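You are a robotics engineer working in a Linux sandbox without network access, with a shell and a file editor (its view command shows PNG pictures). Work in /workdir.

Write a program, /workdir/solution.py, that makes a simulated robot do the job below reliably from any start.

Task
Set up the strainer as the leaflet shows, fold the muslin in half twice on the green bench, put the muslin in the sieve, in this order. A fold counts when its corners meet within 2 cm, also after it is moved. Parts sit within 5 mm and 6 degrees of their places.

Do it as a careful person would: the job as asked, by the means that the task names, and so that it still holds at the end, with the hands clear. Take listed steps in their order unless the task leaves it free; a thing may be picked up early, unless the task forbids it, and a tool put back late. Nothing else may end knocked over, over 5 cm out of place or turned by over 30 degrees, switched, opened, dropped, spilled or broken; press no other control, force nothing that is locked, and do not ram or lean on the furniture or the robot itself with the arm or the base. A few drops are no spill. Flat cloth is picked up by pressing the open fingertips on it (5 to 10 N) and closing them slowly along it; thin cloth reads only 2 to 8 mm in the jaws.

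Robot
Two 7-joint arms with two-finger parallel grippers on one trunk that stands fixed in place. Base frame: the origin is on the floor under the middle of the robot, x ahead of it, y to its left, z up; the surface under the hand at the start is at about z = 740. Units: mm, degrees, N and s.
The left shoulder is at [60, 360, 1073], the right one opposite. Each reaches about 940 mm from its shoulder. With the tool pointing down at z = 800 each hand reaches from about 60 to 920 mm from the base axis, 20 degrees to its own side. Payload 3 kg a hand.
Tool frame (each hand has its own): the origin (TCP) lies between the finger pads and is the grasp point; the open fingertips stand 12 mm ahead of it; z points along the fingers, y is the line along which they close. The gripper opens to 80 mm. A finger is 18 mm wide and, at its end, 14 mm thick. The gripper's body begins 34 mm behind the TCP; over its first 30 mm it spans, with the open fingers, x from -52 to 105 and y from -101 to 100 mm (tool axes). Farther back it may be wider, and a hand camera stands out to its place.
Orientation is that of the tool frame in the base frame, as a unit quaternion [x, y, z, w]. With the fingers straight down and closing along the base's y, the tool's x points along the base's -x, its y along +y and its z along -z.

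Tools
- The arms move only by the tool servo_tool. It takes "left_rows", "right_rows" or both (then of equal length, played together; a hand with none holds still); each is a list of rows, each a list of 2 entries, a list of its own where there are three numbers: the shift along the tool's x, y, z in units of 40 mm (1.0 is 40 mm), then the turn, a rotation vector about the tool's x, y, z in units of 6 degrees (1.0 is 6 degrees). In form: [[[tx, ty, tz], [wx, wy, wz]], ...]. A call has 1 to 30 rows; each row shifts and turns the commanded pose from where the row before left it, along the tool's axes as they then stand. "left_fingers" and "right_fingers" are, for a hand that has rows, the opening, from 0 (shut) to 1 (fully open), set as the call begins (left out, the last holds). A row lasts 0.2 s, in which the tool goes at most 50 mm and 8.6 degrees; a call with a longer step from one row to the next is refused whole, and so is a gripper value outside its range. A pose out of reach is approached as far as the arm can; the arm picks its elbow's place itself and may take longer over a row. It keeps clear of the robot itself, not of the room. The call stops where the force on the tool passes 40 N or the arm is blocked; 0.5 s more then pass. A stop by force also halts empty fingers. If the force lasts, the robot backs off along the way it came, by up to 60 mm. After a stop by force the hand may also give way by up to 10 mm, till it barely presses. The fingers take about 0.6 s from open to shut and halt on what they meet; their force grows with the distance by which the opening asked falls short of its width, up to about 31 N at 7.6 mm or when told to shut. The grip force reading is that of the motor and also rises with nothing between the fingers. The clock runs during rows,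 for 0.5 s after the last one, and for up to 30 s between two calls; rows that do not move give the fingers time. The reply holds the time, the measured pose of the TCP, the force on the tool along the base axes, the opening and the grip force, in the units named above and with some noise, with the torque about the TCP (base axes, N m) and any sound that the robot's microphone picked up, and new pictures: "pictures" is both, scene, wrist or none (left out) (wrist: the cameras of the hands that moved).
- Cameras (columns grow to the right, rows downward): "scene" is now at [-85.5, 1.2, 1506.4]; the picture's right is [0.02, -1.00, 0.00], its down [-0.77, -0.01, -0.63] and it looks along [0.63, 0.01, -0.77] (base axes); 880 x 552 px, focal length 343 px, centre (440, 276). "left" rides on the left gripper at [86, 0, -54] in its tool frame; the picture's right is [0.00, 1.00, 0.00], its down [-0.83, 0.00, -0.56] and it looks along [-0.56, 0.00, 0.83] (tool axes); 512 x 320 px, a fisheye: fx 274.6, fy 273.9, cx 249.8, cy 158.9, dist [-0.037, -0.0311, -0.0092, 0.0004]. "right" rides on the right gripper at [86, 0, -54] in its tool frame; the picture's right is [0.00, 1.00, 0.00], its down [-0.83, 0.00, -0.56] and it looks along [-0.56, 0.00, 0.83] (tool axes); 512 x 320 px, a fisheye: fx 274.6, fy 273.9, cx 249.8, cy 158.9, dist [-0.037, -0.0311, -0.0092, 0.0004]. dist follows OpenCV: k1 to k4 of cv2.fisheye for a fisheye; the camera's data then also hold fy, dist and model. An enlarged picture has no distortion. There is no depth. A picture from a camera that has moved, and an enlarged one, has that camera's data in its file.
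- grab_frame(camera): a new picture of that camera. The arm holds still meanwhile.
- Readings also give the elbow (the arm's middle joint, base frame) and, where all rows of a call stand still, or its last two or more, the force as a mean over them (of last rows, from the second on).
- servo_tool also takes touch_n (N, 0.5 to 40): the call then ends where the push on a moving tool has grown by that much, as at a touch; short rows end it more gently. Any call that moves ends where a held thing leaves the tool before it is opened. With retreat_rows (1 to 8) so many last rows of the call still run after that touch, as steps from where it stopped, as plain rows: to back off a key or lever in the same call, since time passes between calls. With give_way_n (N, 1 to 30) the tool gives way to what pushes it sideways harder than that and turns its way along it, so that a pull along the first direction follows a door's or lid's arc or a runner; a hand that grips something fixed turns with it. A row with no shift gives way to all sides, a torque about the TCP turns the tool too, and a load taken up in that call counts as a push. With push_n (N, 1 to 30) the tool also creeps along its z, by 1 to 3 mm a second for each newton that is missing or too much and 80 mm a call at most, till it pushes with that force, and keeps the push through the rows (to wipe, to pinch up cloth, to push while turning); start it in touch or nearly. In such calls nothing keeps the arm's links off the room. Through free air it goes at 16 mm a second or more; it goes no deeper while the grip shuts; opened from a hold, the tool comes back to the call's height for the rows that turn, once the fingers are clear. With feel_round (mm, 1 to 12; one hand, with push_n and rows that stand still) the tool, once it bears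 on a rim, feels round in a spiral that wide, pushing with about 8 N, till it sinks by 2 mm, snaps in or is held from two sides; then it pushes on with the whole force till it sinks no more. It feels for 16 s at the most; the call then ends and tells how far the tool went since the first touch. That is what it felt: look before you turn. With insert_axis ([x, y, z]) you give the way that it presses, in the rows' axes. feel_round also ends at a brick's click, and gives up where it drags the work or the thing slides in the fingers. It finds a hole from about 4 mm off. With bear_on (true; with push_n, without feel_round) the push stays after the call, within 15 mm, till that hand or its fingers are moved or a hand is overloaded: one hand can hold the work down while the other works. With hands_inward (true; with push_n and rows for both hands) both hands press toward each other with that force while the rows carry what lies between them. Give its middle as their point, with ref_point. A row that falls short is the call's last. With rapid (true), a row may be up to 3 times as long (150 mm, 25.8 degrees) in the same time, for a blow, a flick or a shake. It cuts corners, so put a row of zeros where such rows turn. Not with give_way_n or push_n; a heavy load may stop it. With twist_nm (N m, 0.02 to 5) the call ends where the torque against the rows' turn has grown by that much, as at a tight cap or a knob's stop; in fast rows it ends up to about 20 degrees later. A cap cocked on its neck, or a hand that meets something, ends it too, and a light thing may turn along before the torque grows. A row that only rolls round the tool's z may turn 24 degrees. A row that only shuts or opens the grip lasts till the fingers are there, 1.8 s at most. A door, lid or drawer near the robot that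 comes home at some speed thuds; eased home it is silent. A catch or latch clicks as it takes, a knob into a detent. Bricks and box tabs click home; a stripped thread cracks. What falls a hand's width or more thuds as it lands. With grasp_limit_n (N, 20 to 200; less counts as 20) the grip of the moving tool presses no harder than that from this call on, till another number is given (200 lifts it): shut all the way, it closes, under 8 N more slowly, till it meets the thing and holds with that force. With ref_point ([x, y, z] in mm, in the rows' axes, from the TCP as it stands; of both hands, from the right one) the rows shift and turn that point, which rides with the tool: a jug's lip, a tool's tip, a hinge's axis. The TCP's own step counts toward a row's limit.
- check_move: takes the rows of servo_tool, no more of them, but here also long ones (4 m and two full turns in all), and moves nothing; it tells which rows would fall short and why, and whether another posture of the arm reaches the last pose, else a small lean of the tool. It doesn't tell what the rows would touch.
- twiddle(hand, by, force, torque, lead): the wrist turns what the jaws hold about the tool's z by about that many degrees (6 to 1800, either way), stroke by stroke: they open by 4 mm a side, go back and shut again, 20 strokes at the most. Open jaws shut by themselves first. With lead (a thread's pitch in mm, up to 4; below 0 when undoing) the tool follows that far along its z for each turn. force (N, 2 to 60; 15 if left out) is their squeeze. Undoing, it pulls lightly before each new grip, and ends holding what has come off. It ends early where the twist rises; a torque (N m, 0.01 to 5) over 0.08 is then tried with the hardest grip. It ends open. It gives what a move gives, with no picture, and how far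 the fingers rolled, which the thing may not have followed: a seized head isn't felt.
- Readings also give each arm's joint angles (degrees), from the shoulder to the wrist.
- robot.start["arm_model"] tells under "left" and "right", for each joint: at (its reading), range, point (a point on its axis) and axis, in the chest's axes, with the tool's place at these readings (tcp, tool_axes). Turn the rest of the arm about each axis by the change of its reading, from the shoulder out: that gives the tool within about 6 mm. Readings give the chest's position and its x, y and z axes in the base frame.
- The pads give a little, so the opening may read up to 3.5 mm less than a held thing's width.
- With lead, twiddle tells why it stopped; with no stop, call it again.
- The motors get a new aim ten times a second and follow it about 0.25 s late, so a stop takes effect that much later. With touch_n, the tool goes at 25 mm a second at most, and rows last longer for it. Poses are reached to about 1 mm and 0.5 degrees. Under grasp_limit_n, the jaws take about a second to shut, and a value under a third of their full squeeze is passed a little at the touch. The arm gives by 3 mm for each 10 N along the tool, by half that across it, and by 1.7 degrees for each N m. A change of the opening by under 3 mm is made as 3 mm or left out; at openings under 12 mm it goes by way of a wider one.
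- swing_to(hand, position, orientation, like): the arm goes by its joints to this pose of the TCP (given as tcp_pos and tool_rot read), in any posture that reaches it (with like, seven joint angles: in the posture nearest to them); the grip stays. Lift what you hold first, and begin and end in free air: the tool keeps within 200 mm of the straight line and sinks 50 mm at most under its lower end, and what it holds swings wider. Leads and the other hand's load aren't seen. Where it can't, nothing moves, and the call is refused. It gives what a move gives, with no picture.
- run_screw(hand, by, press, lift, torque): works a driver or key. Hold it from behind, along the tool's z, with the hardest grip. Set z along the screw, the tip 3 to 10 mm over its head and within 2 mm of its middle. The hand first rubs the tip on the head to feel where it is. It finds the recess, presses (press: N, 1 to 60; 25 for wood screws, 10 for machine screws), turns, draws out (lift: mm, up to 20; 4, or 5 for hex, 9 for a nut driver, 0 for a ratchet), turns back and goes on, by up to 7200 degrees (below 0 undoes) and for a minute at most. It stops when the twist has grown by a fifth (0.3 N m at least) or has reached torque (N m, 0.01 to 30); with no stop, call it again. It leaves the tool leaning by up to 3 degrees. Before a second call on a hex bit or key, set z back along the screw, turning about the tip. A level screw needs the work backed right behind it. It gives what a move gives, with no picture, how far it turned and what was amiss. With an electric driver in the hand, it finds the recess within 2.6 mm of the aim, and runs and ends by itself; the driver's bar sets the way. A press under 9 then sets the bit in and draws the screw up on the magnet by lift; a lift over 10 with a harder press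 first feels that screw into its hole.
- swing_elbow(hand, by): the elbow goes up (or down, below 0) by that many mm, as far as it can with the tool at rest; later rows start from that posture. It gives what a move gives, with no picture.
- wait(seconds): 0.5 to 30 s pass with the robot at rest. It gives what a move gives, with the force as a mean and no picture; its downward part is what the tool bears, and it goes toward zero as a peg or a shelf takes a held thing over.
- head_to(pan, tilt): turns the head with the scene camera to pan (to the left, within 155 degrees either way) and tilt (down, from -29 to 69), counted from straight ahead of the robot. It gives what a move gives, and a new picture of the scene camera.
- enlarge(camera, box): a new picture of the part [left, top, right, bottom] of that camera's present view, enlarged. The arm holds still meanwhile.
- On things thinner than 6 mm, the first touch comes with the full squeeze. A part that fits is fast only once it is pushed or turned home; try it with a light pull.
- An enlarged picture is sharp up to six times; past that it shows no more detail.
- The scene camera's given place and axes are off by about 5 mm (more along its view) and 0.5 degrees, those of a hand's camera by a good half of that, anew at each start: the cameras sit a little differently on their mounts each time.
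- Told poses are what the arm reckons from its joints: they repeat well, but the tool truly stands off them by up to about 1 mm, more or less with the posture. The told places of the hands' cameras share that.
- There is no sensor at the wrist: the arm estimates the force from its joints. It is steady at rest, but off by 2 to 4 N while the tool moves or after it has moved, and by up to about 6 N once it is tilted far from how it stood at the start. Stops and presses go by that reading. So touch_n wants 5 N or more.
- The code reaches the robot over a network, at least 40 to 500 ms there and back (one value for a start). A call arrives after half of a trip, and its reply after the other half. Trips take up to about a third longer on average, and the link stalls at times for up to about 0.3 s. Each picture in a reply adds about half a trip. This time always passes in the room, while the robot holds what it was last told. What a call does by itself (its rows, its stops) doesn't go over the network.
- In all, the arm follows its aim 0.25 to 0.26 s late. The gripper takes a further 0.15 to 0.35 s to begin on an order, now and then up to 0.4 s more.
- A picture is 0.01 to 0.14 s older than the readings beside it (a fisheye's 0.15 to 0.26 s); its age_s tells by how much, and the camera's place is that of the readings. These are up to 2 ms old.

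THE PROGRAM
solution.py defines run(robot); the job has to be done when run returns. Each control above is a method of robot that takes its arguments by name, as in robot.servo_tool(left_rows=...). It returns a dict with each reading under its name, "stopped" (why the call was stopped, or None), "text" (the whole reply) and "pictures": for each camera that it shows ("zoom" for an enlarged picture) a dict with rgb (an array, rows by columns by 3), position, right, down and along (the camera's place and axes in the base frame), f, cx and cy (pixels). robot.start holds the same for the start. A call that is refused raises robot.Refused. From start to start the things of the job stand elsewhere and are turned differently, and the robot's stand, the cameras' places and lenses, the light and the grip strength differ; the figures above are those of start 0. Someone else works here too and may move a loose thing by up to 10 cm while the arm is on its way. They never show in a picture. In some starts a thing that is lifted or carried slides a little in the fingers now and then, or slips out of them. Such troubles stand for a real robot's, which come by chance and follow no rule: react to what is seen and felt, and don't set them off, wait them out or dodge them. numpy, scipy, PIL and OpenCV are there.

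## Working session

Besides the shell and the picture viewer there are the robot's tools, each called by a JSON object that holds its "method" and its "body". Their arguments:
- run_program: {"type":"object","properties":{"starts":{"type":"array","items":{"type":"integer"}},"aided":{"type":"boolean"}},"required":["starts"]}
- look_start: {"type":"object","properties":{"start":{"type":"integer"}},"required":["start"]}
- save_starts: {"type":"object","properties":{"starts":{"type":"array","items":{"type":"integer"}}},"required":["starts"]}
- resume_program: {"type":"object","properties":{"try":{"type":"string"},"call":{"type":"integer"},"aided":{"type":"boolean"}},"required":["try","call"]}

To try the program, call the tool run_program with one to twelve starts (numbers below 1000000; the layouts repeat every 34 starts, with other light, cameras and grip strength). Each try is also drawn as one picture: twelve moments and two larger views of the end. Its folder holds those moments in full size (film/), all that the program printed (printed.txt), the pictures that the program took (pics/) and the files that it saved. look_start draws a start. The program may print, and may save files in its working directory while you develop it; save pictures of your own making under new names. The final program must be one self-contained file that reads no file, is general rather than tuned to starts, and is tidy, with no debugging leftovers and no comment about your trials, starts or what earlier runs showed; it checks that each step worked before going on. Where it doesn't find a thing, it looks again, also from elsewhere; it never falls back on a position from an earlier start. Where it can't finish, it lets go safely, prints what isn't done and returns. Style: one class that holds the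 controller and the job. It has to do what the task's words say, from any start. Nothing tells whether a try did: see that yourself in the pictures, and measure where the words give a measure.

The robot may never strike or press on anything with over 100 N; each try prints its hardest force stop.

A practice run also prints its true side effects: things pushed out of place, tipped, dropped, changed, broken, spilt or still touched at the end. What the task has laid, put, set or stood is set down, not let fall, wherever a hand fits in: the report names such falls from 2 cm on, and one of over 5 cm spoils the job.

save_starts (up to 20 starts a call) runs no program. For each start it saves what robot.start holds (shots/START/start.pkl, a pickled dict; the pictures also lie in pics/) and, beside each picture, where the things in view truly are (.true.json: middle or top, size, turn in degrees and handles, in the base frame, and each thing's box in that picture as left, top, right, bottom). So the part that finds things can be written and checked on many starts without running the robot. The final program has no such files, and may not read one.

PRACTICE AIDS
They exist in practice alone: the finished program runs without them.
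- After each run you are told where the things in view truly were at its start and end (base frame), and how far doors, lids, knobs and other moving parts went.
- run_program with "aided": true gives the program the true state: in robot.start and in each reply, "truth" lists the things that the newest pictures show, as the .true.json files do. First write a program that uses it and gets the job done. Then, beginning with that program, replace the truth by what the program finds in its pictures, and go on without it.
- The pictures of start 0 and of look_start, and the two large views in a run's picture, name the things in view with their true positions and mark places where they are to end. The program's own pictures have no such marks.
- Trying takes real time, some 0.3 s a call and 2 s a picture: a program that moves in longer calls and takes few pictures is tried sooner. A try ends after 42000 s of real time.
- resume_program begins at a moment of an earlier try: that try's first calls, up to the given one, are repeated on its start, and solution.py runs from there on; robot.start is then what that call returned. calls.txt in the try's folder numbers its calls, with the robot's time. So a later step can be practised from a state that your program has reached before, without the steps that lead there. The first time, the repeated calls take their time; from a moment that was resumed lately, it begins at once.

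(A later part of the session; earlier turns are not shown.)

```bash
cd /workdir && mkdir -p dev view && cat > dev/list.py <<'E'
import pickle,json,numpy as np,cv2
for s in range(34):
    d=pickle.load(open(f'shots/{s}/start.pkl','rb'))
    t=json.load(open(f'shots/{s}/pics/000_scene.true.json'))
    print('==',s,d['left_tcp_pos'],d['right_tcp_pos'],d['chest position'],d['head pan, tilt'],d['pictures']['scene']['position'],d['pictures']['scene']['f'])
    for th in t['things']:
        th=dict(th); th.pop('box',None); th.pop('own_corners',None)
        print('   ',*[f'{v}' for k,v in th.items()])
E
python3 dev/list.py
```

```text
== 0 [537.9, 99.1, 1067.8] [472.3, -369.3, 1088.0] [-0.1, -0.0, 1073.0] [0.9, 50.7] [-8.5500e+01  1.2000e+00  1.5064e+03] 342.6
    straining tub [554.0, -413.0, 777.0] [240.0, 240.0, 75.0] 18.0 0 [740.0, 815.0]
    wooden bearer [400.0, 215.0, 759.0] [279.0, 18.0, 38.0] -91.0 0 [740.0, 778.0]
    wooden bearer [350.0, -52.0, 759.0] [279.0, 18.0, 38.0] -86.0 0 [740.0, 778.0]
    wooden bearer [363.0, -492.0, 759.0] [279.0, 18.0, 38.0] 87.0 0 [740.0, 778.0]
    sieve [610.0, 241.0, 758.0] [236.0, 236.0, 36.0] -105.0 0 [740.0, 776.0]
    muslin [567.0, -97.0, 750.0] [[417.0, -2.0, 741.0], [474.0, -237.0, 741.0], [684.0, -194.0, 741.0], [659.0, 52.0, 741.0]] 776.0 0.57
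    green bench [670.0, -100.0, 740.0] [1380.0, 700.0] -90.0
    sieve [610.0, 241.0, 744.0] [214.0, 214.0] -105.0
== 1 [569.1, 118.5, 1000.9] [512.4, -369.0, 1095.6] [-0.0, -0.1, 1072.9] [3.9, 48.6] [ -83.5    5.4 1509.4] 396.4
    straining tub [766.0, -485.0, 777.0] [240.0, 240.0, 75.0] -72.0 0 [740.0, 815.0]
    wooden bearer [467.0, 252.0, 759.0] [279.0, 18.0, 38.0] -91.0 0 [740.0, 778.0]
    wooden bearer [476.0, -67.0, 759.0] [279.0, 18.0, 38.0] -88.0 0 [740.0, 778.0]
    wooden bearer [515.0, -384.0, 759.0] [279.0, 18.0, 38.0] -90.0 0 [740.0, 778.0]
    sieve [691.0, 249.0, 758.0] [236.0, 236.0, 36.0] 43.0 0 [740.0, 776.0]
    muslin [678.0, -109.0, 740.0] [[482.0, 24.0, 741.0], [545.0, -293.0, 741.0], [863.0, -237.0, 741.0], [800.0, 80.0, 741.0]] 741.0 1.0
    green bench [770.0, -100.0, 740.0] [1380.0, 700.0] -90.0
    sieve [691.0, 249.0, 744.0] [214.0, 214.0] 43.0
== 2 [636.8, 215.0, 1072.8] [606.1, -325.4, 1050.0] [0.1, 0.0, 1073.0] [-4.5, 51.4] [ -86.3   -6.2 1505.5] 374.8
    straining tub [615.0, -385.0, 777.0] [240.0, 240.0, 75.0] -19.0 0 [740.0, 815.0]
    wooden bearer [444.0, 285.0, 759.0] [279.0, 18.0, 38.0] 95.0 0 [740.0, 778.0]
    wooden bearer [385.0, -25.0, 759.0] [279.0, 18.0, 38.0] -93.0 0 [740.0, 778.0]
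    wooden bearer [391.0, -322.0, 759.0] [279.0, 18.0, 38.0] -92.0 0 [740.0, 778.0]
    sieve [636.0, 266.0, 758.0] [236.0, 236.0, 36.0] -85.0 0 [740.0, 776.0]
    muslin [579.0, -69.0, 740.0] [[400.0, 84.0, 741.0], [427.0, -238.0, 741.0], [750.0, -217.0, 741.0], [722.0, 105.0, 741.0]] 741.0 1.0
    green bench [670.0, -50.0, 740.0] [1380.0, 700.0] -90.0
    sieve [636.0, 266.0, 744.0] [214.0, 214.0] -85.0
    leaflet [887.0, -76.0, 873.0] [420.0, 193.0, 265.0] -91.0 0 [740.0, 1005.0]
== 3 [504.6, 315.0, 999.4] [530.4, -186.8, 1046.2] [0.1, 0.0, 1073.0] [2.7, 48.7] [ -83.5    3.8 1509.3] 431.0
    straining tub [687.0, -312.0, 777.0] [240.0, 240.0, 75.0] 0.0 0 [740.0, 815.0]
    wooden bearer [439.0, 432.0, 759.0] [279.0, 18.0, 38.0] 92.0 0 [740.0, 778.0]
    wooden bearer [394.0, 100.0, 759.0] [279.0, 18.0, 38.0] -91.0 0 [740.0, 778.0]
    wooden bearer [468.0, -277.0, 759.0] [279.0, 18.0, 38.0] -117.0 0 [740.0, 778.0]
    sieve [609.0, 371.0, 758.0] [236.0, 236.0, 36.0] 2.0 0 [740.0, 776.0]
    muslin [617.0, 53.0, 750.0] [[467.0, 148.0, 741.0], [524.0, -86.0, 741.0], [734.0, -43.0, 741.0], [709.0, 202.0, 741.0]] 776.0 0.57
    green bench [720.0, 50.0, 740.0] [1380.0, 700.0] -90.0
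    sieve [609.0, 371.0, 744.0] [214.0, 214.0] 2.0
== 4 [555.1, 224.3, 1073.6] [486.6, -224.3, 992.8] [0.1, 0.1, 1073.0] [0.6, 48.8] [-8.3600e+01  8.0000e-01  1.5091e+03] 371.1
    straining tub [641.0, -323.0, 777.0] [240.0, 240.0, 75.0] -108.0 0 [740.0, 815.0]
    wooden bearer [436.0, 335.0, 759.0] [279.0, 18.0, 38.0] -83.0 0 [740.0, 778.0]
    wooden bearer [413.0, 22.0, 759.0] [279.0, 18.0, 38.0] -98.0 0 [740.0, 778.0]
    wooden bearer [433.0, -307.0, 759.0] [279.0, 18.0, 38.0] 92.0 0 [740.0, 778.0]
    sieve [644.0, 362.0, 758.0] [236.0, 236.0, 36.0] 53.0 0 [740.0, 776.0]
    muslin [664.0, 8.0, 740.0] [[470.0, 142.0, 741.0], [529.0, -175.0, 741.0], [847.0, -123.0, 741.0], [788.0, 195.0, 741.0]] 741.0 1.0
    green bench [720.0, 0.0, 740.0] [1380.0, 700.0] -90.0
    sieve [644.0, 362.0, 744.0] [214.0, 214.0] 53.0
== 5 [551.1, 155.5, 1004.4] [528.2, -293.0, 1085.3] [0.0, -0.1, 1073.2] [-3.7, 49.5] [ -84.4   -5.1 1508.1] 339.9
    straining tub [642.0, -455.0, 777.0] [240.0, 240.0, 75.0] -106.0 0 [740.0, 815.0]
    wooden bearer [400.0, 319.0, 759.0] [279.0, 18.0, 38.0] 88.0 0 [740.0, 778.0]
    wooden bearer [382.0, -30.0, 759.0] [279.0, 18.0, 38.0] -93.0 0 [740.0, 778.0]
    wooden bearer [427.0, -324.0, 759.0] [279.0, 18.0, 38.0] -79.0 0 [740.0, 778.0]
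    sieve [583.0, 252.0, 758.0] [236.0, 236.0, 36.0] 167.0 0 [740.0, 776.0]
    muslin [567.0, -47.0, 750.0] [[417.0, 48.0, 741.0], [474.0, -187.0, 741.0], [684.0, -144.0, 741.0], [659.0, 102.0, 741.0]] 776.0 0.57
    green bench [670.0, -50.0, 740.0] [1380.0, 700.0] -90.0
    sieve [583.0, 252.0, 744.0] [214.0, 214.0] 167.0
    leaflet [904.0, -44.0, 873.0] [420.0, 193.0, 265.0] -90.0 0 [740.0, 1005.0]
== 6 [491.0, 157.1, 1089.9] [487.5, -160.6, 1053.1] [0.1, -0.1, 1073.1] [-0.8, 49.9] [-8.4600e+01 -1.1000e+00  1.5076e+03] 409.4
    straining tub [636.0, -352.0, 777.0] [240.0, 240.0, 75.0] 82.0 0 [740.0, 815.0]
    wooden bearer [385.0, 365.0, 759.0] [279.0, 18.0, 38.0] 94.0 0 [740.0, 778.0]
    wooden bearer [385.0, -21.0, 759.0] [279.0, 18.0, 38.0] -96.0 0 [740.0, 779.0]
    wooden bearer [432.0, -399.0, 759.0] [279.0, 18.0, 38.0] 93.0 0 [740.0, 778.0]
    sieve [568.0, 367.0, 758.0] [236.0, 236.0, 36.0] -92.0 0 [740.0, 776.0]
    muslin [550.0, 25.0, 740.0] [[362.0, 165.0, 741.0], [409.0, -151.0, 741.0], [729.0, -111.0, 741.0], [678.0, 208.0, 741.0]] 743.0 1.0
    green bench [670.0, 0.0, 740.0] [1380.0, 700.0] -90.0
    sieve [568.0, 367.0, 744.0] [214.0, 214.0] -92.0
== 7 [612.7, 254.4, 1012.1] [633.3, -213.8, 1102.3] [0.1, 0.2, 1073.0] [-0.4, 47.7] [-8.2600e+01 -6.0000e-01  1.5106e+03] 398.2
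    straining tub [584.0, -418.0, 777.0] [240.0, 240.0, 75.0] 122.0 0 [740.0, 815.0]
    wooden bearer [442.0, 334.0, 759.0] [279.0, 18.0, 38.0] -94.0 0 [740.0, 778.0]
    wooden bearer [443.0, -79.0, 759.0] [279.0, 18.0, 38.0] -87.0 0 [740.0, 778.0]
    wooden bearer [623.0, -195.0, 759.0] [279.0, 18.0, 38.0] 0.0 0 [740.0, 778.0]
    sieve [603.0, 350.0, 758.0] [236.0, 236.0, 36.0] -90.0 0 [740.0, 776.0]
    muslin [617.0, 3.0, 750.0] [[467.0, 98.0, 741.0], [524.0, -136.0, 741.0], [734.0, -93.0, 741.0], [709.0, 152.0, 741.0]] 776.0 0.57
    green bench [720.0, 0.0, 740.0] [1380.0, 700.0] -90.0
    sieve [603.0, 350.0, 744.0] [214.0, 214.0] -90.0
== 8 [407.4, 52.6, 1086.1] [503.9, -386.1, 1018.8] [-0.0, 0.1, 1073.0] [-7.0, 51.8] [ -87.2   -9.5 1504.9] 395.1
    straining tub [562.0, -429.0, 777.0] [240.0, 240.0, 75.0] 161.0 0 [740.0, 815.0]
    wooden bearer [338.0, 210.0, 759.0] [279.0, 18.0, 38.0] -85.0 0 [740.0, 778.0]
    wooden bearer [321.0, -109.0, 759.0] [279.0, 18.0, 38.0] -78.0 0 [740.0, 778.0]
    wooden bearer [312.0, -434.0, 759.0] [279.0, 18.0, 38.0] -88.0 0 [740.0, 778.0]
    sieve [558.0, 233.0, 758.0] [236.0, 236.0, 36.0] 116.0 0 [740.0, 776.0]
    muslin [572.0, -100.0, 740.0] [[391.0, 51.0, 741.0], [422.0, -270.0, 741.0], [745.0, -245.0, 741.0], [713.0, 76.0, 741.0]] 741.0 1.0
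    green bench [620.0, -100.0, 740.0] [1380.0, 700.0] -90.0
    sieve [558.0, 233.0, 744.0] [214.0, 214.0] 116.0
== 9 [610.7, 229.6, 994.8] [487.8, -239.7, 1002.6] [0.1, 0.1, 1072.9] [-1.6, 47.8] [ -82.7   -2.3 1510.4] 327.8
    straining tub [756.0, -397.0, 777.0] [240.0, 240.0, 75.0] 119.0 0 [740.0, 815.0]
    wooden bearer [452.0, 373.0, 759.0] [279.0, 18.0, 38.0] -70.0 0 [740.0, 778.0]
    wooden bearer [436.0, -8.0, 759.0] [279.0, 18.0, 38.0] -96.0 0 [740.0, 778.0]
    wooden bearer [499.0, -254.0, 759.0] [279.0, 18.0, 38.0] -92.0 0 [740.0, 779.0]
    sieve [667.0, 384.0, 758.0] [236.0, 236.0, 36.0] -167.0 0 [740.0, 776.0]
    muslin [635.0, -10.0, 740.0] [[459.0, 146.0, 741.0], [479.0, -173.0, 741.0], [802.0, -161.0, 741.0], [781.0, 162.0, 741.0]] 743.0 1.0
    green bench [720.0, 0.0, 740.0] [1380.0, 700.0] -90.0
    sieve [667.0, 384.0, 744.0] [214.0, 214.0] -167.0
    leaflet [926.0, 12.0, 873.0] [420.0, 193.0, 265.0] -91.0 0 [740.0, 1005.0]
== 10 [629.7, 274.0, 1088.4] [489.9, -173.4, 1099.5] [0.1, -0.0, 1073.0] [1.5, 48.3] [ -83.1    2.1 1509.7] 347.5
    straining tub [751.0, -448.0, 777.0] [240.0, 240.0, 75.0] 117.0 0 [740.0, 815.0]
    wooden bearer [489.0, 422.0, 759.0] [279.0, 18.0, 38.0] 81.0 0 [740.0, 778.0]
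    wooden bearer [438.0, -5.0, 759.0] [279.0, 18.0, 38.0] -91.0 0 [740.0, 778.0]
    wooden bearer [517.0, -384.0, 759.0] [279.0, 18.0, 38.0] 81.0 0 [740.0, 778.0]
    sieve [687.0, 338.0, 758.0] [236.0, 236.0, 36.0] 10.0 0 [740.0, 776.0]
    muslin [667.0, 3.0, 750.0] [[517.0, 98.0, 741.0], [574.0, -137.0, 741.0], [784.0, -94.0, 741.0], [759.0, 152.0, 741.0]] 776.0 0.57
    green bench [770.0, 0.0, 740.0] [1380.0, 700.0] -90.0
    sieve [687.0, 338.0, 744.0] [214.0, 214.0] 10.0
== 11 [670.2, 158.2, 1046.0] [472.7, -272.0, 1049.7] [0.2, -0.1, 1073.0] [-3.4, 47.9] [ -82.9   -4.9 1510.3] 342.9
    straining tub [671.0, -499.0, 777.0] [240.0, 240.0, 75.0] 38.0 0 [740.0, 815.0]
    wooden bearer [420.0, 245.0, 759.0] [279.0, 18.0, 38.0] -92.0 0 [740.0, 778.0]
    wooden bearer [439.0, -148.0, 759.0] [279.0, 18.0, 38.0] -85.0 0 [740.0, 778.0]
    wooden bearer [391.0, -390.0, 759.0] [279.0, 18.0, 38.0] -91.0 0 [740.0, 778.0]
    sieve [612.0, 246.0, 758.0] [236.0, 236.0, 36.0] -8.0 0 [740.0, 776.0]
    muslin [617.0, -97.0, 750.0] [[467.0, -2.0, 741.0], [524.0, -237.0, 741.0], [734.0, -194.0, 741.0], [709.0, 52.0, 741.0]] 776.0 0.57
    green bench [720.0, -100.0, 740.0] [1380.0, 700.0] -90.0
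    sieve [612.0, 246.0, 744.0] [214.0, 214.0] -8.0
    leaflet [960.0, -108.0, 873.0] [420.0, 193.0, 265.0] -92.0 0 [740.0, 1005.0]
== 12 [552.2, 262.4, 1016.1] [622.4, -201.2, 1062.8] [-0.0, -0.0, 1072.9] [3.1, 51.1] [ -85.9    4.3 1505.9] 362.0
    straining tub [716.0, -398.0, 777.0] [240.0, 240.0, 75.0] 105.0 0 [740.0, 815.0]
    wooden bearer [519.0, 478.0, 759.0] [279.0, 18.0, 38.0] 86.0 0 [740.0, 778.0]
    wooden bearer [440.0, 101.0, 759.0] [279.0, 18.0, 38.0] -93.0 0 [740.0, 778.0]
    wooden bearer [458.0, -279.0, 759.0] [279.0, 18.0, 38.0] -89.0 0 [740.0, 778.0]
    sieve [716.0, 393.0, 758.0] [236.0, 236.0, 36.0] -89.0 0 [740.0, 776.0]
    muslin [617.0, 53.0, 750.0] [[467.0, 148.0, 741.0], [524.0, -87.0, 741.0], [734.0, -44.0, 741.0], [709.0, 202.0, 741.0]] 776.0 0.57
    green bench [720.0, 50.0, 740.0] [1380.0, 700.0] -90.0
    sieve [716.0, 393.0, 744.0] [214.0, 214.0] -89.0
    leaflet [895.0, -9.0, 873.0] [420.0, 193.0, 265.0] -97.0 0 [740.0, 1005.0]
== 13 [635.7, 155.8, 1019.9] [482.5, -210.8, 1009.7] [-0.1, 0.0, 1073.0] [-2.5, 48.8] [ -83.6   -3.5 1509.1] 450.0
    straining tub [679.0, -366.0, 777.0] [240.0, 240.0, 75.0] -99.0 0 [740.0, 815.0]
    wooden bearer [538.0, 134.0, 759.0] [279.0, 18.0, 38.0] 180.0 0 [740.0, 778.0]
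    wooden bearer [407.0, -35.0, 759.0] [279.0, 18.0, 38.0] -86.0 0 [740.0, 778.0]
    wooden bearer [478.0, -306.0, 759.0] [279.0, 18.0, 38.0] 80.0 0 [740.0, 778.0]
    sieve [671.0, 310.0, 758.0] [236.0, 236.0, 36.0] -18.0 0 [740.0, 776.0]
    muslin [617.0, -47.0, 750.0] [[467.0, 48.0, 741.0], [524.0, -186.0, 741.0], [734.0, -143.0, 741.0], [709.0, 102.0, 741.0]] 776.0 0.57
    green bench [720.0, -50.0, 740.0] [1380.0, 700.0] -90.0
    sieve [671.0, 310.0, 744.0] [214.0, 214.0] -18.0
    leaflet [959.0, -61.0, 873.0] [420.0, 193.0, 265.0] -92.0 0 [740.0, 1005.0]
== 14 [406.5, 60.9, 1049.2] [533.8, -306.7, 1027.4] [-0.0, 0.1, 1072.8] [1.5, 48.0] [ -82.8    2.  1510.2] 395.3
    straining tub [700.0, -488.0, 777.0] [240.0, 240.0, 75.0] 85.0 0 [740.0, 815.0]
    wooden bearer [461.0, 245.0, 759.0] [279.0, 18.0, 38.0] -90.0 0 [740.0, 778.0]
    wooden bearer [452.0, -111.0, 759.0] [279.0, 18.0, 38.0] -97.0 0 [740.0, 778.0]
    wooden bearer [495.0, -473.0, 759.0] [279.0, 18.0, 38.0] -88.0 0 [740.0, 778.0]
    sieve [663.0, 217.0, 758.0] [236.0, 236.0, 36.0] -3.0 0 [740.0, 776.0]
    muslin [667.0, -97.0, 750.0] [[517.0, -2.0, 741.0], [574.0, -236.0, 741.0], [784.0, -193.0, 741.0], [759.0, 52.0, 741.0]] 776.0 0.57
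    green bench [770.0, -100.0, 740.0] [1380.0, 700.0] -90.0
    sieve [663.0, 217.0, 744.0] [214.0, 214.0] -3.0
== 15 [408.3, 47.5, 1091.8] [458.3, -359.6, 1009.3] [0.1, 0.1, 1073.0] [-6.6, 53.4] [ -88.7   -8.7 1502.7] 359.1
    straining tub [671.0, -527.0, 777.0] [240.0, 240.0, 75.0] -173.0 0 [740.0, 815.0]
    wooden bearer [359.0, 232.0, 759.0] [279.0, 18.0, 38.0] 73.0 0 [740.0, 778.0]
    wooden bearer [317.0, -89.0, 759.0] [279.0, 18.0, 38.0] -85.0 0 [740.0, 778.0]
    wooden bearer [412.0, -539.0, 759.0] [279.0, 18.0, 38.0] 56.0 0 [740.0, 778.0]
    sieve [625.0, 290.0, 758.0] [236.0, 236.0, 36.0] -140.0 0 [740.0, 776.0]
    muslin [517.0, -147.0, 750.0] [[367.0, -52.0, 741.0], [424.0, -287.0, 741.0], [634.0, -244.0, 741.0], [609.0, 2.0, 741.0]] 776.0 0.57
    green bench [620.0, -150.0, 740.0] [1380.0, 700.0] -90.0
    sieve [625.0, 290.0, 744.0] [214.0, 214.0] -140.0
== 16 [598.7, 206.8, 1071.6] [489.1, -240.7, 1003.0] [0.1, -0.0, 1073.0] [-0.4, 50.2] [-8.5000e+01 -6.0000e-01  1.5071e+03] 389.7
    straining tub [567.0, -339.0, 777.0] [240.0, 240.0, 75.0] -53.0 0 [740.0, 815.0]
    wooden bearer [409.0, 399.0, 759.0] [279.0, 18.0, 38.0] 109.0 0 [740.0, 778.0]
    wooden bearer [365.0, 7.0, 759.0] [279.0, 18.0, 38.0] -98.0 0 [740.0, 778.0]
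    wooden bearer [351.0, -391.0, 759.0] [279.0, 18.0, 38.0] -91.0 0 [740.0, 778.0]
    sieve [674.0, 382.0, 758.0] [236.0, 236.0, 36.0] -118.0 0 [740.0, 776.0]
    muslin [567.0, 3.0, 750.0] [[417.0, 98.0, 741.0], [474.0, -137.0, 741.0], [684.0, -93.0, 741.0], [659.0, 152.0, 741.0]] 776.0 0.57
    green bench [670.0, 0.0, 740.0] [1380.0, 700.0] -90.0
    sieve [674.0, 382.0, 744.0] [214.0, 214.0] -118.0
    leaflet [880.0, -14.0, 873.0] [420.0, 193.0, 265.0] -86.0 0 [740.0, 1005.0]
== 17 [530.8, 223.7, 1101.4] [624.8, -210.5, 999.5] [0.1, 0.1, 1073.0] [7.0, 48.4] [ -83.8    9.8 1509.6] 360.4
    straining tub [714.0, -378.0, 777.0] [240.0, 240.0, 75.0] 173.0 0 [740.0, 815.0]
    wooden bearer [467.0, 350.0, 759.0] [279.0, 18.0, 38.0] -103.0 0 [740.0, 778.0]
    wooden bearer [484.0, 15.0, 759.0] [279.0, 18.0, 38.0] 92.0 0 [740.0, 778.0]
    wooden bearer [539.0, -359.0, 759.0] [279.0, 18.0, 38.0] -83.0 0 [740.0, 778.0]
    sieve [693.0, 363.0, 758.0] [236.0, 236.0, 36.0] 57.0 0 [740.0, 776.0]
    muslin [667.0, -47.0, 750.0] [[517.0, 48.0, 741.0], [574.0, -186.0, 741.0], [784.0, -143.0, 741.0], [759.0, 102.0, 741.0]] 776.0 0.57
    green bench [770.0, -50.0, 740.0] [1380.0, 700.0] -90.0
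    sieve [693.0, 363.0, 744.0] [214.0, 214.0] 57.0
== 18 [644.6, 249.6, 1003.6] [473.1, -274.8, 1027.5] [0.2, -0.2, 1072.9] [-3.7, 51.0] [ -85.9   -5.  1506. ] 408.3
    straining tub [586.0, -374.0, 777.0] [240.0, 240.0, 75.0] 108.0 0 [740.0, 815.0]
    wooden bearer [333.0, -21.0, 759.0] [279.0, 18.0, 38.0] -90.0 0 [740.0, 778.0]
    wooden bearer [391.0, -56.0, 759.0] [279.0, 18.0, 38.0] -89.0 0 [740.0, 778.0]
    wooden bearer [363.0, -387.0, 759.0] [279.0, 18.0, 38.0] -83.0 0 [740.0, 778.0]
    sieve [597.0, 409.0, 758.0] [236.0, 236.0, 36.0] -31.0 0 [740.0, 776.0]
    muslin [567.0, -47.0, 750.0] [[417.0, 48.0, 741.0], [474.0, -187.0, 741.0], [684.0, -144.0, 741.0], [659.0, 102.0, 741.0]] 776.0 0.57
    green bench [670.0, -50.0, 740.0] [1380.0, 700.0] -90.0
    sieve [597.0, 409.0, 744.0] [214.0, 214.0] -31.0
    leaflet [876.0, -17.0, 873.0] [420.0, 193.0, 265.0] -92.0 0 [740.0, 1005.0]
== 19 [594.2, 341.5, 1021.4] [512.2, -207.8, 1069.4] [-0.1, 0.0, 1073.0] [3.4, 52.0] [ -86.8    4.5 1504.7] 447.8
    straining tub [581.0, -318.0, 777.0] [240.0, 240.0, 75.0] 30.0 0 [740.0, 815.0]
    wooden bearer [409.0, 352.0, 759.0] [279.0, 18.0, 38.0] -81.0 0 [740.0, 778.0]
    wooden bearer [377.0, 52.0, 759.0] [279.0, 18.0, 38.0] -87.0 0 [740.0, 778.0]
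    wooden bearer [348.0, -301.0, 759.0] [279.0, 18.0, 38.0] -88.0 0 [740.0, 778.0]
    sieve [628.0, 408.0, 758.0] [236.0, 236.0, 36.0] 91.0 0 [740.0, 776.0]
    muslin [567.0, 53.0, 750.0] [[417.0, 148.0, 741.0], [474.0, -87.0, 741.0], [684.0, -43.0, 741.0], [659.0, 202.0, 741.0]] 776.0 0.57
    green bench [670.0, 50.0, 740.0] [1380.0, 700.0] -90.0
    sieve [628.0, 408.0, 744.0] [214.0, 214.0] 91.0
    leaflet [891.0, 126.0, 873.0] [420.0, 193.0, 265.0] -86.0 0 [740.0, 1005.0]
== 20 [640.9, 153.9, 997.0] [517.7, -451.0, 1059.0] [-0.1, -0.0, 1073.0] [-1.3, 46.6] [ -81.6   -1.9 1512.2] 403.8
    straining tub [715.0, -581.0, 777.0] [240.0, 240.0, 75.0] 73.0 0 [740.0, 815.0]
    wooden bearer [539.0, 190.0, 759.0] [279.0, 18.0, 38.0] 107.0 0 [740.0, 778.0]
    wooden bearer [543.0, -153.0, 759.0] [279.0, 18.0, 38.0] 90.0 0 [740.0, 778.0]
    wooden bearer [518.0, -460.0, 759.0] [279.0, 18.0, 38.0] -93.0 0 [740.0, 778.0]
    sieve [778.0, 217.0, 758.0] [236.0, 236.0, 36.0] -154.0 0 [740.0, 776.0]
    muslin [717.0, -147.0, 750.0] [[567.0, -52.0, 741.0], [624.0, -287.0, 741.0], [834.0, -244.0, 741.0], [809.0, 2.0, 741.0]] 776.0 0.57
    green bench [820.0, -150.0, 740.0] [1380.0, 700.0] -90.0
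    sieve [778.0, 217.0, 744.0] [214.0, 214.0] -154.0
== 21 [508.5, 136.9, 1037.4] [546.0, -328.1, 1086.2] [-0.0, 0.0, 1072.8] [-0.5, 45.3] [-7.8600e+01 -8.0000e-01  1.5123e+03] 430.4
    straining tub [790.0, -482.0, 777.0] [240.0, 240.0, 75.0] -91.0 0 [740.0, 815.0]
    wooden bearer [487.0, 302.0, 759.0] [279.0, 18.0, 38.0] 90.0 0 [740.0, 778.0]
    wooden bearer [514.0, -133.0, 759.0] [279.0, 18.0, 38.0] 105.0 0 [740.0, 778.0]
    wooden bearer [558.0, -467.0, 759.0] [279.0, 18.0, 38.0] 102.0 0 [740.0, 778.0]
    sieve [679.0, 256.0, 758.0] [236.0, 236.0, 36.0] 58.0 0 [740.0, 776.0]
    muslin [717.0, -97.0, 750.0] [[567.0, -2.0, 741.0], [624.0, -237.0, 741.0], [834.0, -194.0, 741.0], [809.0, 52.0, 741.0]] 776.0 0.57
    green bench [820.0, -100.0, 740.0] [1380.0, 700.0] -90.0
    sieve [679.0, 256.0, 744.0] [214.0, 214.0] 58.0
== 22 [621.8, 232.2, 1045.4] [596.3, -220.9, 1070.2] [0.2, -0.0, 1072.8] [0.0, 50.6] [-8.5400e+01 -1.0000e-01  1.5066e+03] 382.2
    straining tub [737.0, -374.0, 777.0] [240.0, 240.0, 75.0] 97.0 0 [740.0, 815.0]
    wooden bearer [375.0, 400.0, 759.0] [279.0, 18.0, 38.0] 87.0 0 [740.0, 778.0]
    wooden bearer [389.0, 16.0, 759.0] [279.0, 18.0, 38.0] -89.0 0 [740.0, 778.0]
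    wooden bearer [397.0, -392.0, 759.0] [279.0, 18.0, 38.0] -105.0 0 [740.0, 778.0]
    sieve [567.0, 302.0, 758.0] [236.0, 236.0, 36.0] 12.0 0 [740.0, 776.0]
    muslin [585.0, -29.0, 741.0] [[398.0, 86.0, 770.0], [467.0, -223.0, 741.0], [780.0, -142.0, 741.0], [692.0, 169.0, 741.0]] 770.0 1.0
    green bench [670.0, 0.0, 740.0] [1380.0, 700.0] -90.0
    sieve [567.0, 302.0, 744.0] [214.0, 214.0] 12.0
    leaflet [858.0, 16.0, 873.0] [420.0, 193.0, 265.0] -82.0 0 [740.0, 1005.0]
== 23 [523.2, 257.7, 1039.7] [627.9, -286.8, 1021.1] [0.1, -0.0, 1072.9] [0.7, 49.7] [-8.4400e+01  1.0000e+00  1.5079e+03] 366.7
    straining tub [598.0, -321.0, 777.0] [240.0, 240.0, 75.0] -133.0 0 [740.0, 815.0]
    wooden bearer [439.0, 260.0, 759.0] [279.0, 18.0, 38.0] -85.0 0 [740.0, 778.0]
    wooden bearer [363.0, -4.0, 759.0] [279.0, 18.0, 38.0] -98.0 0 [740.0, 778.0]
    wooden bearer [392.0, -303.0, 759.0] [279.0, 18.0, 38.0] -85.0 0 [740.0, 778.0]
    sieve [644.0, 392.0, 758.0] [236.0, 236.0, 36.0] -151.0 0 [740.0, 776.0]
    muslin [567.0, 3.0, 750.0] [[417.0, 98.0, 741.0], [474.0, -137.0, 741.0], [684.0, -94.0, 741.0], [659.0, 152.0, 741.0]] 776.0 0.57
    green bench [670.0, 0.0, 740.0] [1380.0, 700.0] -90.0
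    sieve [644.0, 392.0, 744.0] [214.0, 214.0] -151.0
    leaflet [902.0, -12.0, 873.0] [420.0, 193.0, 265.0] -87.0 0 [740.0, 1005.0]
== 24 [555.4, 136.3, 1040.4] [573.8, -377.0, 1065.2] [-0.1, -0.1, 1073.0] [3.4, 47.1] [ -82.2    4.8 1511.5] 363.2
    straining tub [708.0, -406.0, 777.0] [240.0, 240.0, 75.0] -86.0 0 [740.0, 815.0]
    wooden bearer [479.0, 229.0, 759.0] [279.0, 18.0, 38.0] -91.0 0 [740.0, 778.0]
    wooden bearer [479.0, -110.0, 759.0] [279.0, 18.0, 38.0] 89.0 0 [740.0, 778.0]
    wooden bearer [490.0, -412.0, 759.0] [279.0, 18.0, 38.0] -102.0 0 [740.0, 778.0]
    sieve [668.0, 233.0, 758.0] [236.0, 236.0, 36.0] 25.0 0 [740.0, 776.0]
    muslin [667.0, -97.0, 750.0] [[517.0, -2.0, 741.0], [574.0, -236.0, 741.0], [784.0, -193.0, 741.0], [759.0, 52.0, 741.0]] 776.0 0.57
    green bench [770.0, -100.0, 740.0] [1380.0, 700.0] -90.0
    sieve [668.0, 233.0, 744.0] [214.0, 214.0] 25.0
== 25 [502.4, 156.1, 1062.9] [526.7, -224.4, 1005.9] [0.0, -0.2, 1073.0] [0.1, 52.9] [-8.7600e+01  2.0000e-01  1.5034e+03] 385.1
    straining tub [542.0, -351.0, 777.0] [240.0, 240.0, 75.0] 166.0 0 [740.0, 815.0]
    wooden bearer [310.0, 322.0, 759.0] [279.0, 18.0, 38.0] -89.0 0 [740.0, 778.0]
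    wooden bearer [316.0, -5.0, 759.0] [279.0, 18.0, 38.0] -99.0 0 [740.0, 778.0]
    wooden bearer [329.0, -376.0, 759.0] [279.0, 18.0, 38.0] -83.0 0 [740.0, 778.0]
    sieve [570.0, 354.0, 758.0] [236.0, 236.0, 36.0] -76.0 0 [740.0, 776.0]
    muslin [530.0, -12.0, 741.0] [[343.0, 101.0, 771.0], [413.0, -206.0, 741.0], [725.0, -124.0, 741.0], [636.0, 185.0, 741.0]] 771.0 1.0
    green bench [620.0, 0.0, 740.0] [1380.0, 700.0] -90.0
    sieve [570.0, 354.0, 744.0] [214.0, 214.0] -76.0
    leaflet [850.0, 62.0, 873.0] [420.0, 193.0, 265.0] -87.0 0 [740.0, 1005.0]
== 26 [595.6, 146.8, 1046.9] [458.8, -313.6, 1011.6] [0.1, 0.1, 1073.0] [-1.1, 47.9] [ -82.8   -1.6 1510.3] 428.6
    straining tub [731.0, -450.0, 777.0] [240.0, 240.0, 75.0] 94.0 0 [740.0, 815.0]
    wooden bearer [499.0, 218.0, 759.0] [279.0, 18.0, 38.0] -85.0 0 [740.0, 778.0]
    wooden bearer [479.0, -177.0, 759.0] [279.0, 18.0, 38.0] -94.0 0 [740.0, 778.0]
    wooden bearer [503.0, -528.0, 759.0] [279.0, 18.0, 38.0] -66.0 0 [740.0, 778.0]
    sieve [684.0, 188.0, 758.0] [236.0, 236.0, 36.0] -95.0 0 [740.0, 776.0]
    muslin [667.0, -97.0, 750.0] [[517.0, -2.0, 741.0], [574.0, -236.0, 741.0], [784.0, -193.0, 741.0], [759.0, 52.0, 741.0]] 776.0 0.57
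    green bench [770.0, -100.0, 740.0] [1380.0, 700.0] -90.0
    sieve [684.0, 188.0, 744.0] [214.0, 214.0] -95.0
== 27 [552.3, 309.5, 1062.9] [628.0, -245.5, 1031.0] [-0.1, -0.1, 1072.8] [0.4, 49.8] [-8.4500e+01  5.0000e-01  1.5077e+03] 379.2
    straining tub [618.0, -315.0, 777.0] [240.0, 240.0, 75.0] -85.0 0 [740.0, 815.0]
    wooden bearer [360.0, 401.0, 759.0] [279.0, 18.0, 38.0] -80.0 0 [740.0, 778.0]
    wooden bearer [375.0, 72.0, 759.0] [279.0, 18.0, 38.0] 87.0 0 [740.0, 778.0]
    wooden bearer [448.0, -366.0, 759.0] [279.0, 18.0, 38.0] -89.0 0 [740.0, 778.0]
    sieve [589.0, 417.0, 758.0] [236.0, 236.0, 36.0] 179.0 0 [740.0, 776.0]
    muslin [567.0, 3.0, 750.0] [[417.0, 98.0, 741.0], [474.0, -137.0, 741.0], [684.0, -93.0, 741.0], [659.0, 152.0, 741.0]] 776.0 0.57
    green bench [670.0, 0.0, 740.0] [1380.0, 700.0] -90.0
    sieve [589.0, 417.0, 744.0] [214.0, 214.0] 179.0
    leaflet [875.0, -21.0, 873.0] [420.0, 193.0, 265.0] -88.0 0 [740.0, 1005.0]
== 28 [408.9, 37.1, 1063.7] [558.2, -392.6, 1080.5] [0.1, 0.0, 1073.1] [-2.6, 49.4] [ -84.2   -3.6 1508.2] 421.2
    straining tub [748.0, -579.0, 777.0] [240.0, 240.0, 75.0] -145.0 0 [740.0, 815.0]
    wooden bearer [394.0, 197.0, 759.0] [279.0, 18.0, 38.0] 86.0 0 [740.0, 778.0]
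    wooden bearer [400.0, -101.0, 759.0] [279.0, 18.0, 38.0] 100.0 0 [740.0, 778.0]
    wooden bearer [416.0, -430.0, 759.0] [279.0, 18.0, 38.0] 91.0 0 [740.0, 778.0]
    sieve [618.0, 165.0, 758.0] [236.0, 236.0, 36.0] -174.0 0 [740.0, 776.0]
    muslin [617.0, -147.0, 750.0] [[467.0, -52.0, 741.0], [524.0, -286.0, 741.0], [734.0, -243.0, 741.0], [709.0, 2.0, 741.0]] 776.0 0.57
    green bench [720.0, -150.0, 740.0] [1380.0, 700.0] -90.0
    sieve [618.0, 165.0, 744.0] [214.0, 214.0] -174.0
== 29 [580.9, 134.0, 1007.4] [411.8, -327.6, 1099.9] [0.1, -0.1, 1072.9] [-1.2, 47.5] [ -82.3   -1.8 1511. ] 403.3
    straining tub [773.0, -513.0, 777.0] [240.0, 240.0, 75.0] -180.0 0 [740.0, 815.0]
    wooden bearer [481.0, 220.0, 759.0] [279.0, 18.0, 38.0] -91.0 0 [740.0, 778.0]
    wooden bearer [482.0, -76.0, 759.0] [279.0, 18.0, 38.0] -82.0 0 [740.0, 778.0]
    wooden bearer [512.0, -470.0, 759.0] [279.0, 18.0, 38.0] -68.0 0 [740.0, 778.0]
    sieve [682.0, 213.0, 758.0] [236.0, 236.0, 36.0] -83.0 0 [740.0, 776.0]
    muslin [667.0, -97.0, 750.0] [[517.0, -2.0, 741.0], [574.0, -236.0, 741.0], [784.0, -193.0, 741.0], [759.0, 52.0, 741.0]] 776.0 0.57
    green bench [770.0, -100.0, 740.0] [1380.0, 700.0] -90.0
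    sieve [682.0, 213.0, 744.0] [214.0, 214.0] -83.0
== 30 [545.6, 241.9, 1036.1] [461.4, -283.1, 1092.6] [0.1, 0.1, 1072.9] [0.5, 46.5] [-8.1500e+01  7.0000e-01  1.5123e+03] 368.1
    straining tub [750.0, -444.0, 777.0] [240.0, 240.0, 75.0] 67.0 0 [740.0, 815.0]
    wooden bearer [490.0, 389.0, 759.0] [279.0, 18.0, 38.0] 94.0 0 [740.0, 778.0]
    wooden bearer [486.0, -57.0, 759.0] [279.0, 18.0, 38.0] 84.0 0 [740.0, 778.0]
    wooden bearer [535.0, -425.0, 759.0] [279.0, 18.0, 38.0] -85.0 0 [740.0, 778.0]
    sieve [736.0, 373.0, 758.0] [236.0, 236.0, 36.0] 11.0 0 [740.0, 776.0]
    muslin [667.0, -47.0, 750.0] [[517.0, 48.0, 741.0], [574.0, -186.0, 741.0], [784.0, -143.0, 741.0], [759.0, 102.0, 741.0]] 776.0 0.57
    green bench [770.0, -50.0, 740.0] [1380.0, 700.0] -90.0
    sieve [736.0, 373.0, 744.0] [214.0, 214.0] 11.0
== 31 [567.0, 223.9, 1027.5] [600.3, -326.8, 1090.0] [-0.1, -0.2, 1073.0] [2.0, 48.6] [ -83.5    2.8 1509.3] 396.1
    straining tub [678.0, -408.0, 777.0] [240.0, 240.0, 75.0] -95.0 0 [740.0, 815.0]
    wooden bearer [539.0, 244.0, 759.0] [279.0, 18.0, 38.0] -73.0 0 [740.0, 778.0]
    wooden bearer [456.0, -1.0, 759.0] [279.0, 18.0, 38.0] -87.0 0 [740.0, 778.0]
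    wooden bearer [491.0, -351.0, 759.0] [279.0, 18.0, 38.0] 78.0 0 [740.0, 778.0]
    sieve [730.0, 262.0, 758.0] [236.0, 236.0, 36.0] -93.0 0 [740.0, 776.0]
    muslin [667.0, -47.0, 750.0] [[517.0, 48.0, 741.0], [574.0, -186.0, 741.0], [784.0, -143.0, 741.0], [759.0, 102.0, 741.0]] 776.0 0.57
    green bench [770.0, -50.0, 740.0] [1380.0, 700.0] -90.0
    sieve [730.0, 262.0, 744.0] [214.0, 214.0] -93.0
== 32 [589.4, 239.8, 993.1] [527.5, -205.1, 1031.0] [0.1, -0.0, 1073.1] [-0.7, 49.7] [-8.4500e+01 -1.0000e+00  1.5077e+03] 403.4
    straining tub [589.0, -337.0, 777.0] [240.0, 240.0, 75.0] 25.0 0 [740.0, 815.0]
    wooden bearer [483.0, 405.0, 759.0] [279.0, 18.0, 38.0] 86.0 0 [740.0, 778.0]
    wooden bearer [437.0, -20.0, 759.0] [279.0, 18.0, 38.0] -90.0 0 [740.0, 778.0]
    wooden bearer [395.0, -244.0, 759.0] [279.0, 18.0, 38.0] -87.0 0 [740.0, 778.0]
    sieve [744.0, 307.0, 758.0] [236.0, 236.0, 36.0] 4.0 0 [740.0, 776.0]
    muslin [617.0, 3.0, 750.0] [[467.0, 98.0, 741.0], [524.0, -137.0, 741.0], [734.0, -94.0, 741.0], [709.0, 152.0, 741.0]] 776.0 0.57
    green bench [720.0, 0.0, 740.0] [1380.0, 700.0] -90.0
    sieve [744.0, 307.0, 744.0] [214.0, 214.0] 4.0
    leaflet [903.0, -98.0, 873.0] [420.0, 193.0, 265.0] -98.0 0 [740.0, 1005.0]
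== 33 [649.0, 247.5, 1069.4] [473.0, -225.3, 1067.5] [0.0, 0.0, 1073.0] [5.1, 44.1] [ -79.7    7.5 1515.9] 364.1
    straining tub [746.0, -444.0, 777.0] [240.0, 240.0, 75.0] 26.0 0 [740.0, 815.0]
    wooden bearer [594.0, 197.0, 759.0] [279.0, 18.0, 38.0] -86.0 0 [740.0, 778.0]
    wooden bearer [533.0, -61.0, 759.0] [279.0, 18.0, 38.0] 90.0 0 [740.0, 778.0]
    wooden bearer [551.0, -419.0, 759.0] [279.0, 18.0, 38.0] -87.0 0 [740.0, 778.0]
    sieve [864.0, 338.0, 758.0] [236.0, 236.0, 36.0] -107.0 0 [740.0, 776.0]
    muslin [717.0, -47.0, 750.0] [[567.0, 48.0, 741.0], [624.0, -186.0, 741.0], [834.0, -143.0, 741.0], [809.0, 102.0, 741.0]] 776.0 0.57
    green bench [820.0, -50.0, 740.0] [1380.0, 700.0] -90.0
    sieve [864.0, 338.0, 744.0] [214.0, 214.0] -107.0
```

```bash
cd /workdir && cat > dev/mont.py <<'E'
import pickle,json,numpy as np,cv2,sys
def proj(p,P):
    d=np.array(P)-p['position']
    return np.array([p['cx']+p['f']*(d@p['right'])/(d@p['along']),p['cy']+p['f']*(d@p['down'])/(d@p['along'])])
for g in range(6):
    ims=[]
    for s in range(g*6,g*6+6):
        if s>33: ims.append(np.zeros_like(ims[0])); continue
        d=pickle.load(open(f'shots/{s}/start.pkl','rb'))
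        t=json.load(open(f'shots/{s}/pics/000_scene.true.json'))
        b=[x for x in t['things'] if x['name']=='green bench'][0]['top']
        p=d['pictures']['scene']
        c=proj(p,[b[0]-30,b[1],b[2]])
        k=1.75*343/p['f']
        M=np.array([[k,0,450-k*c[0]],[0,k,250-k*c[1]]])
        im=cv2.warpAffine(p['rgb'][...,::-1],M,(900,440),flags=cv2.INTER_CUBIC)
        cv2.putText(im,str(s),(10,30),0,1,(0,0,255),2)
        ims.append(im)
    cv2.imwrite(f'view/m{g}.png',np.vstack([np.hstack(ims[i:i+2]) for i in (0,2,4)]))
E
python3 dev/mont.py
```

```text
(no output)
```

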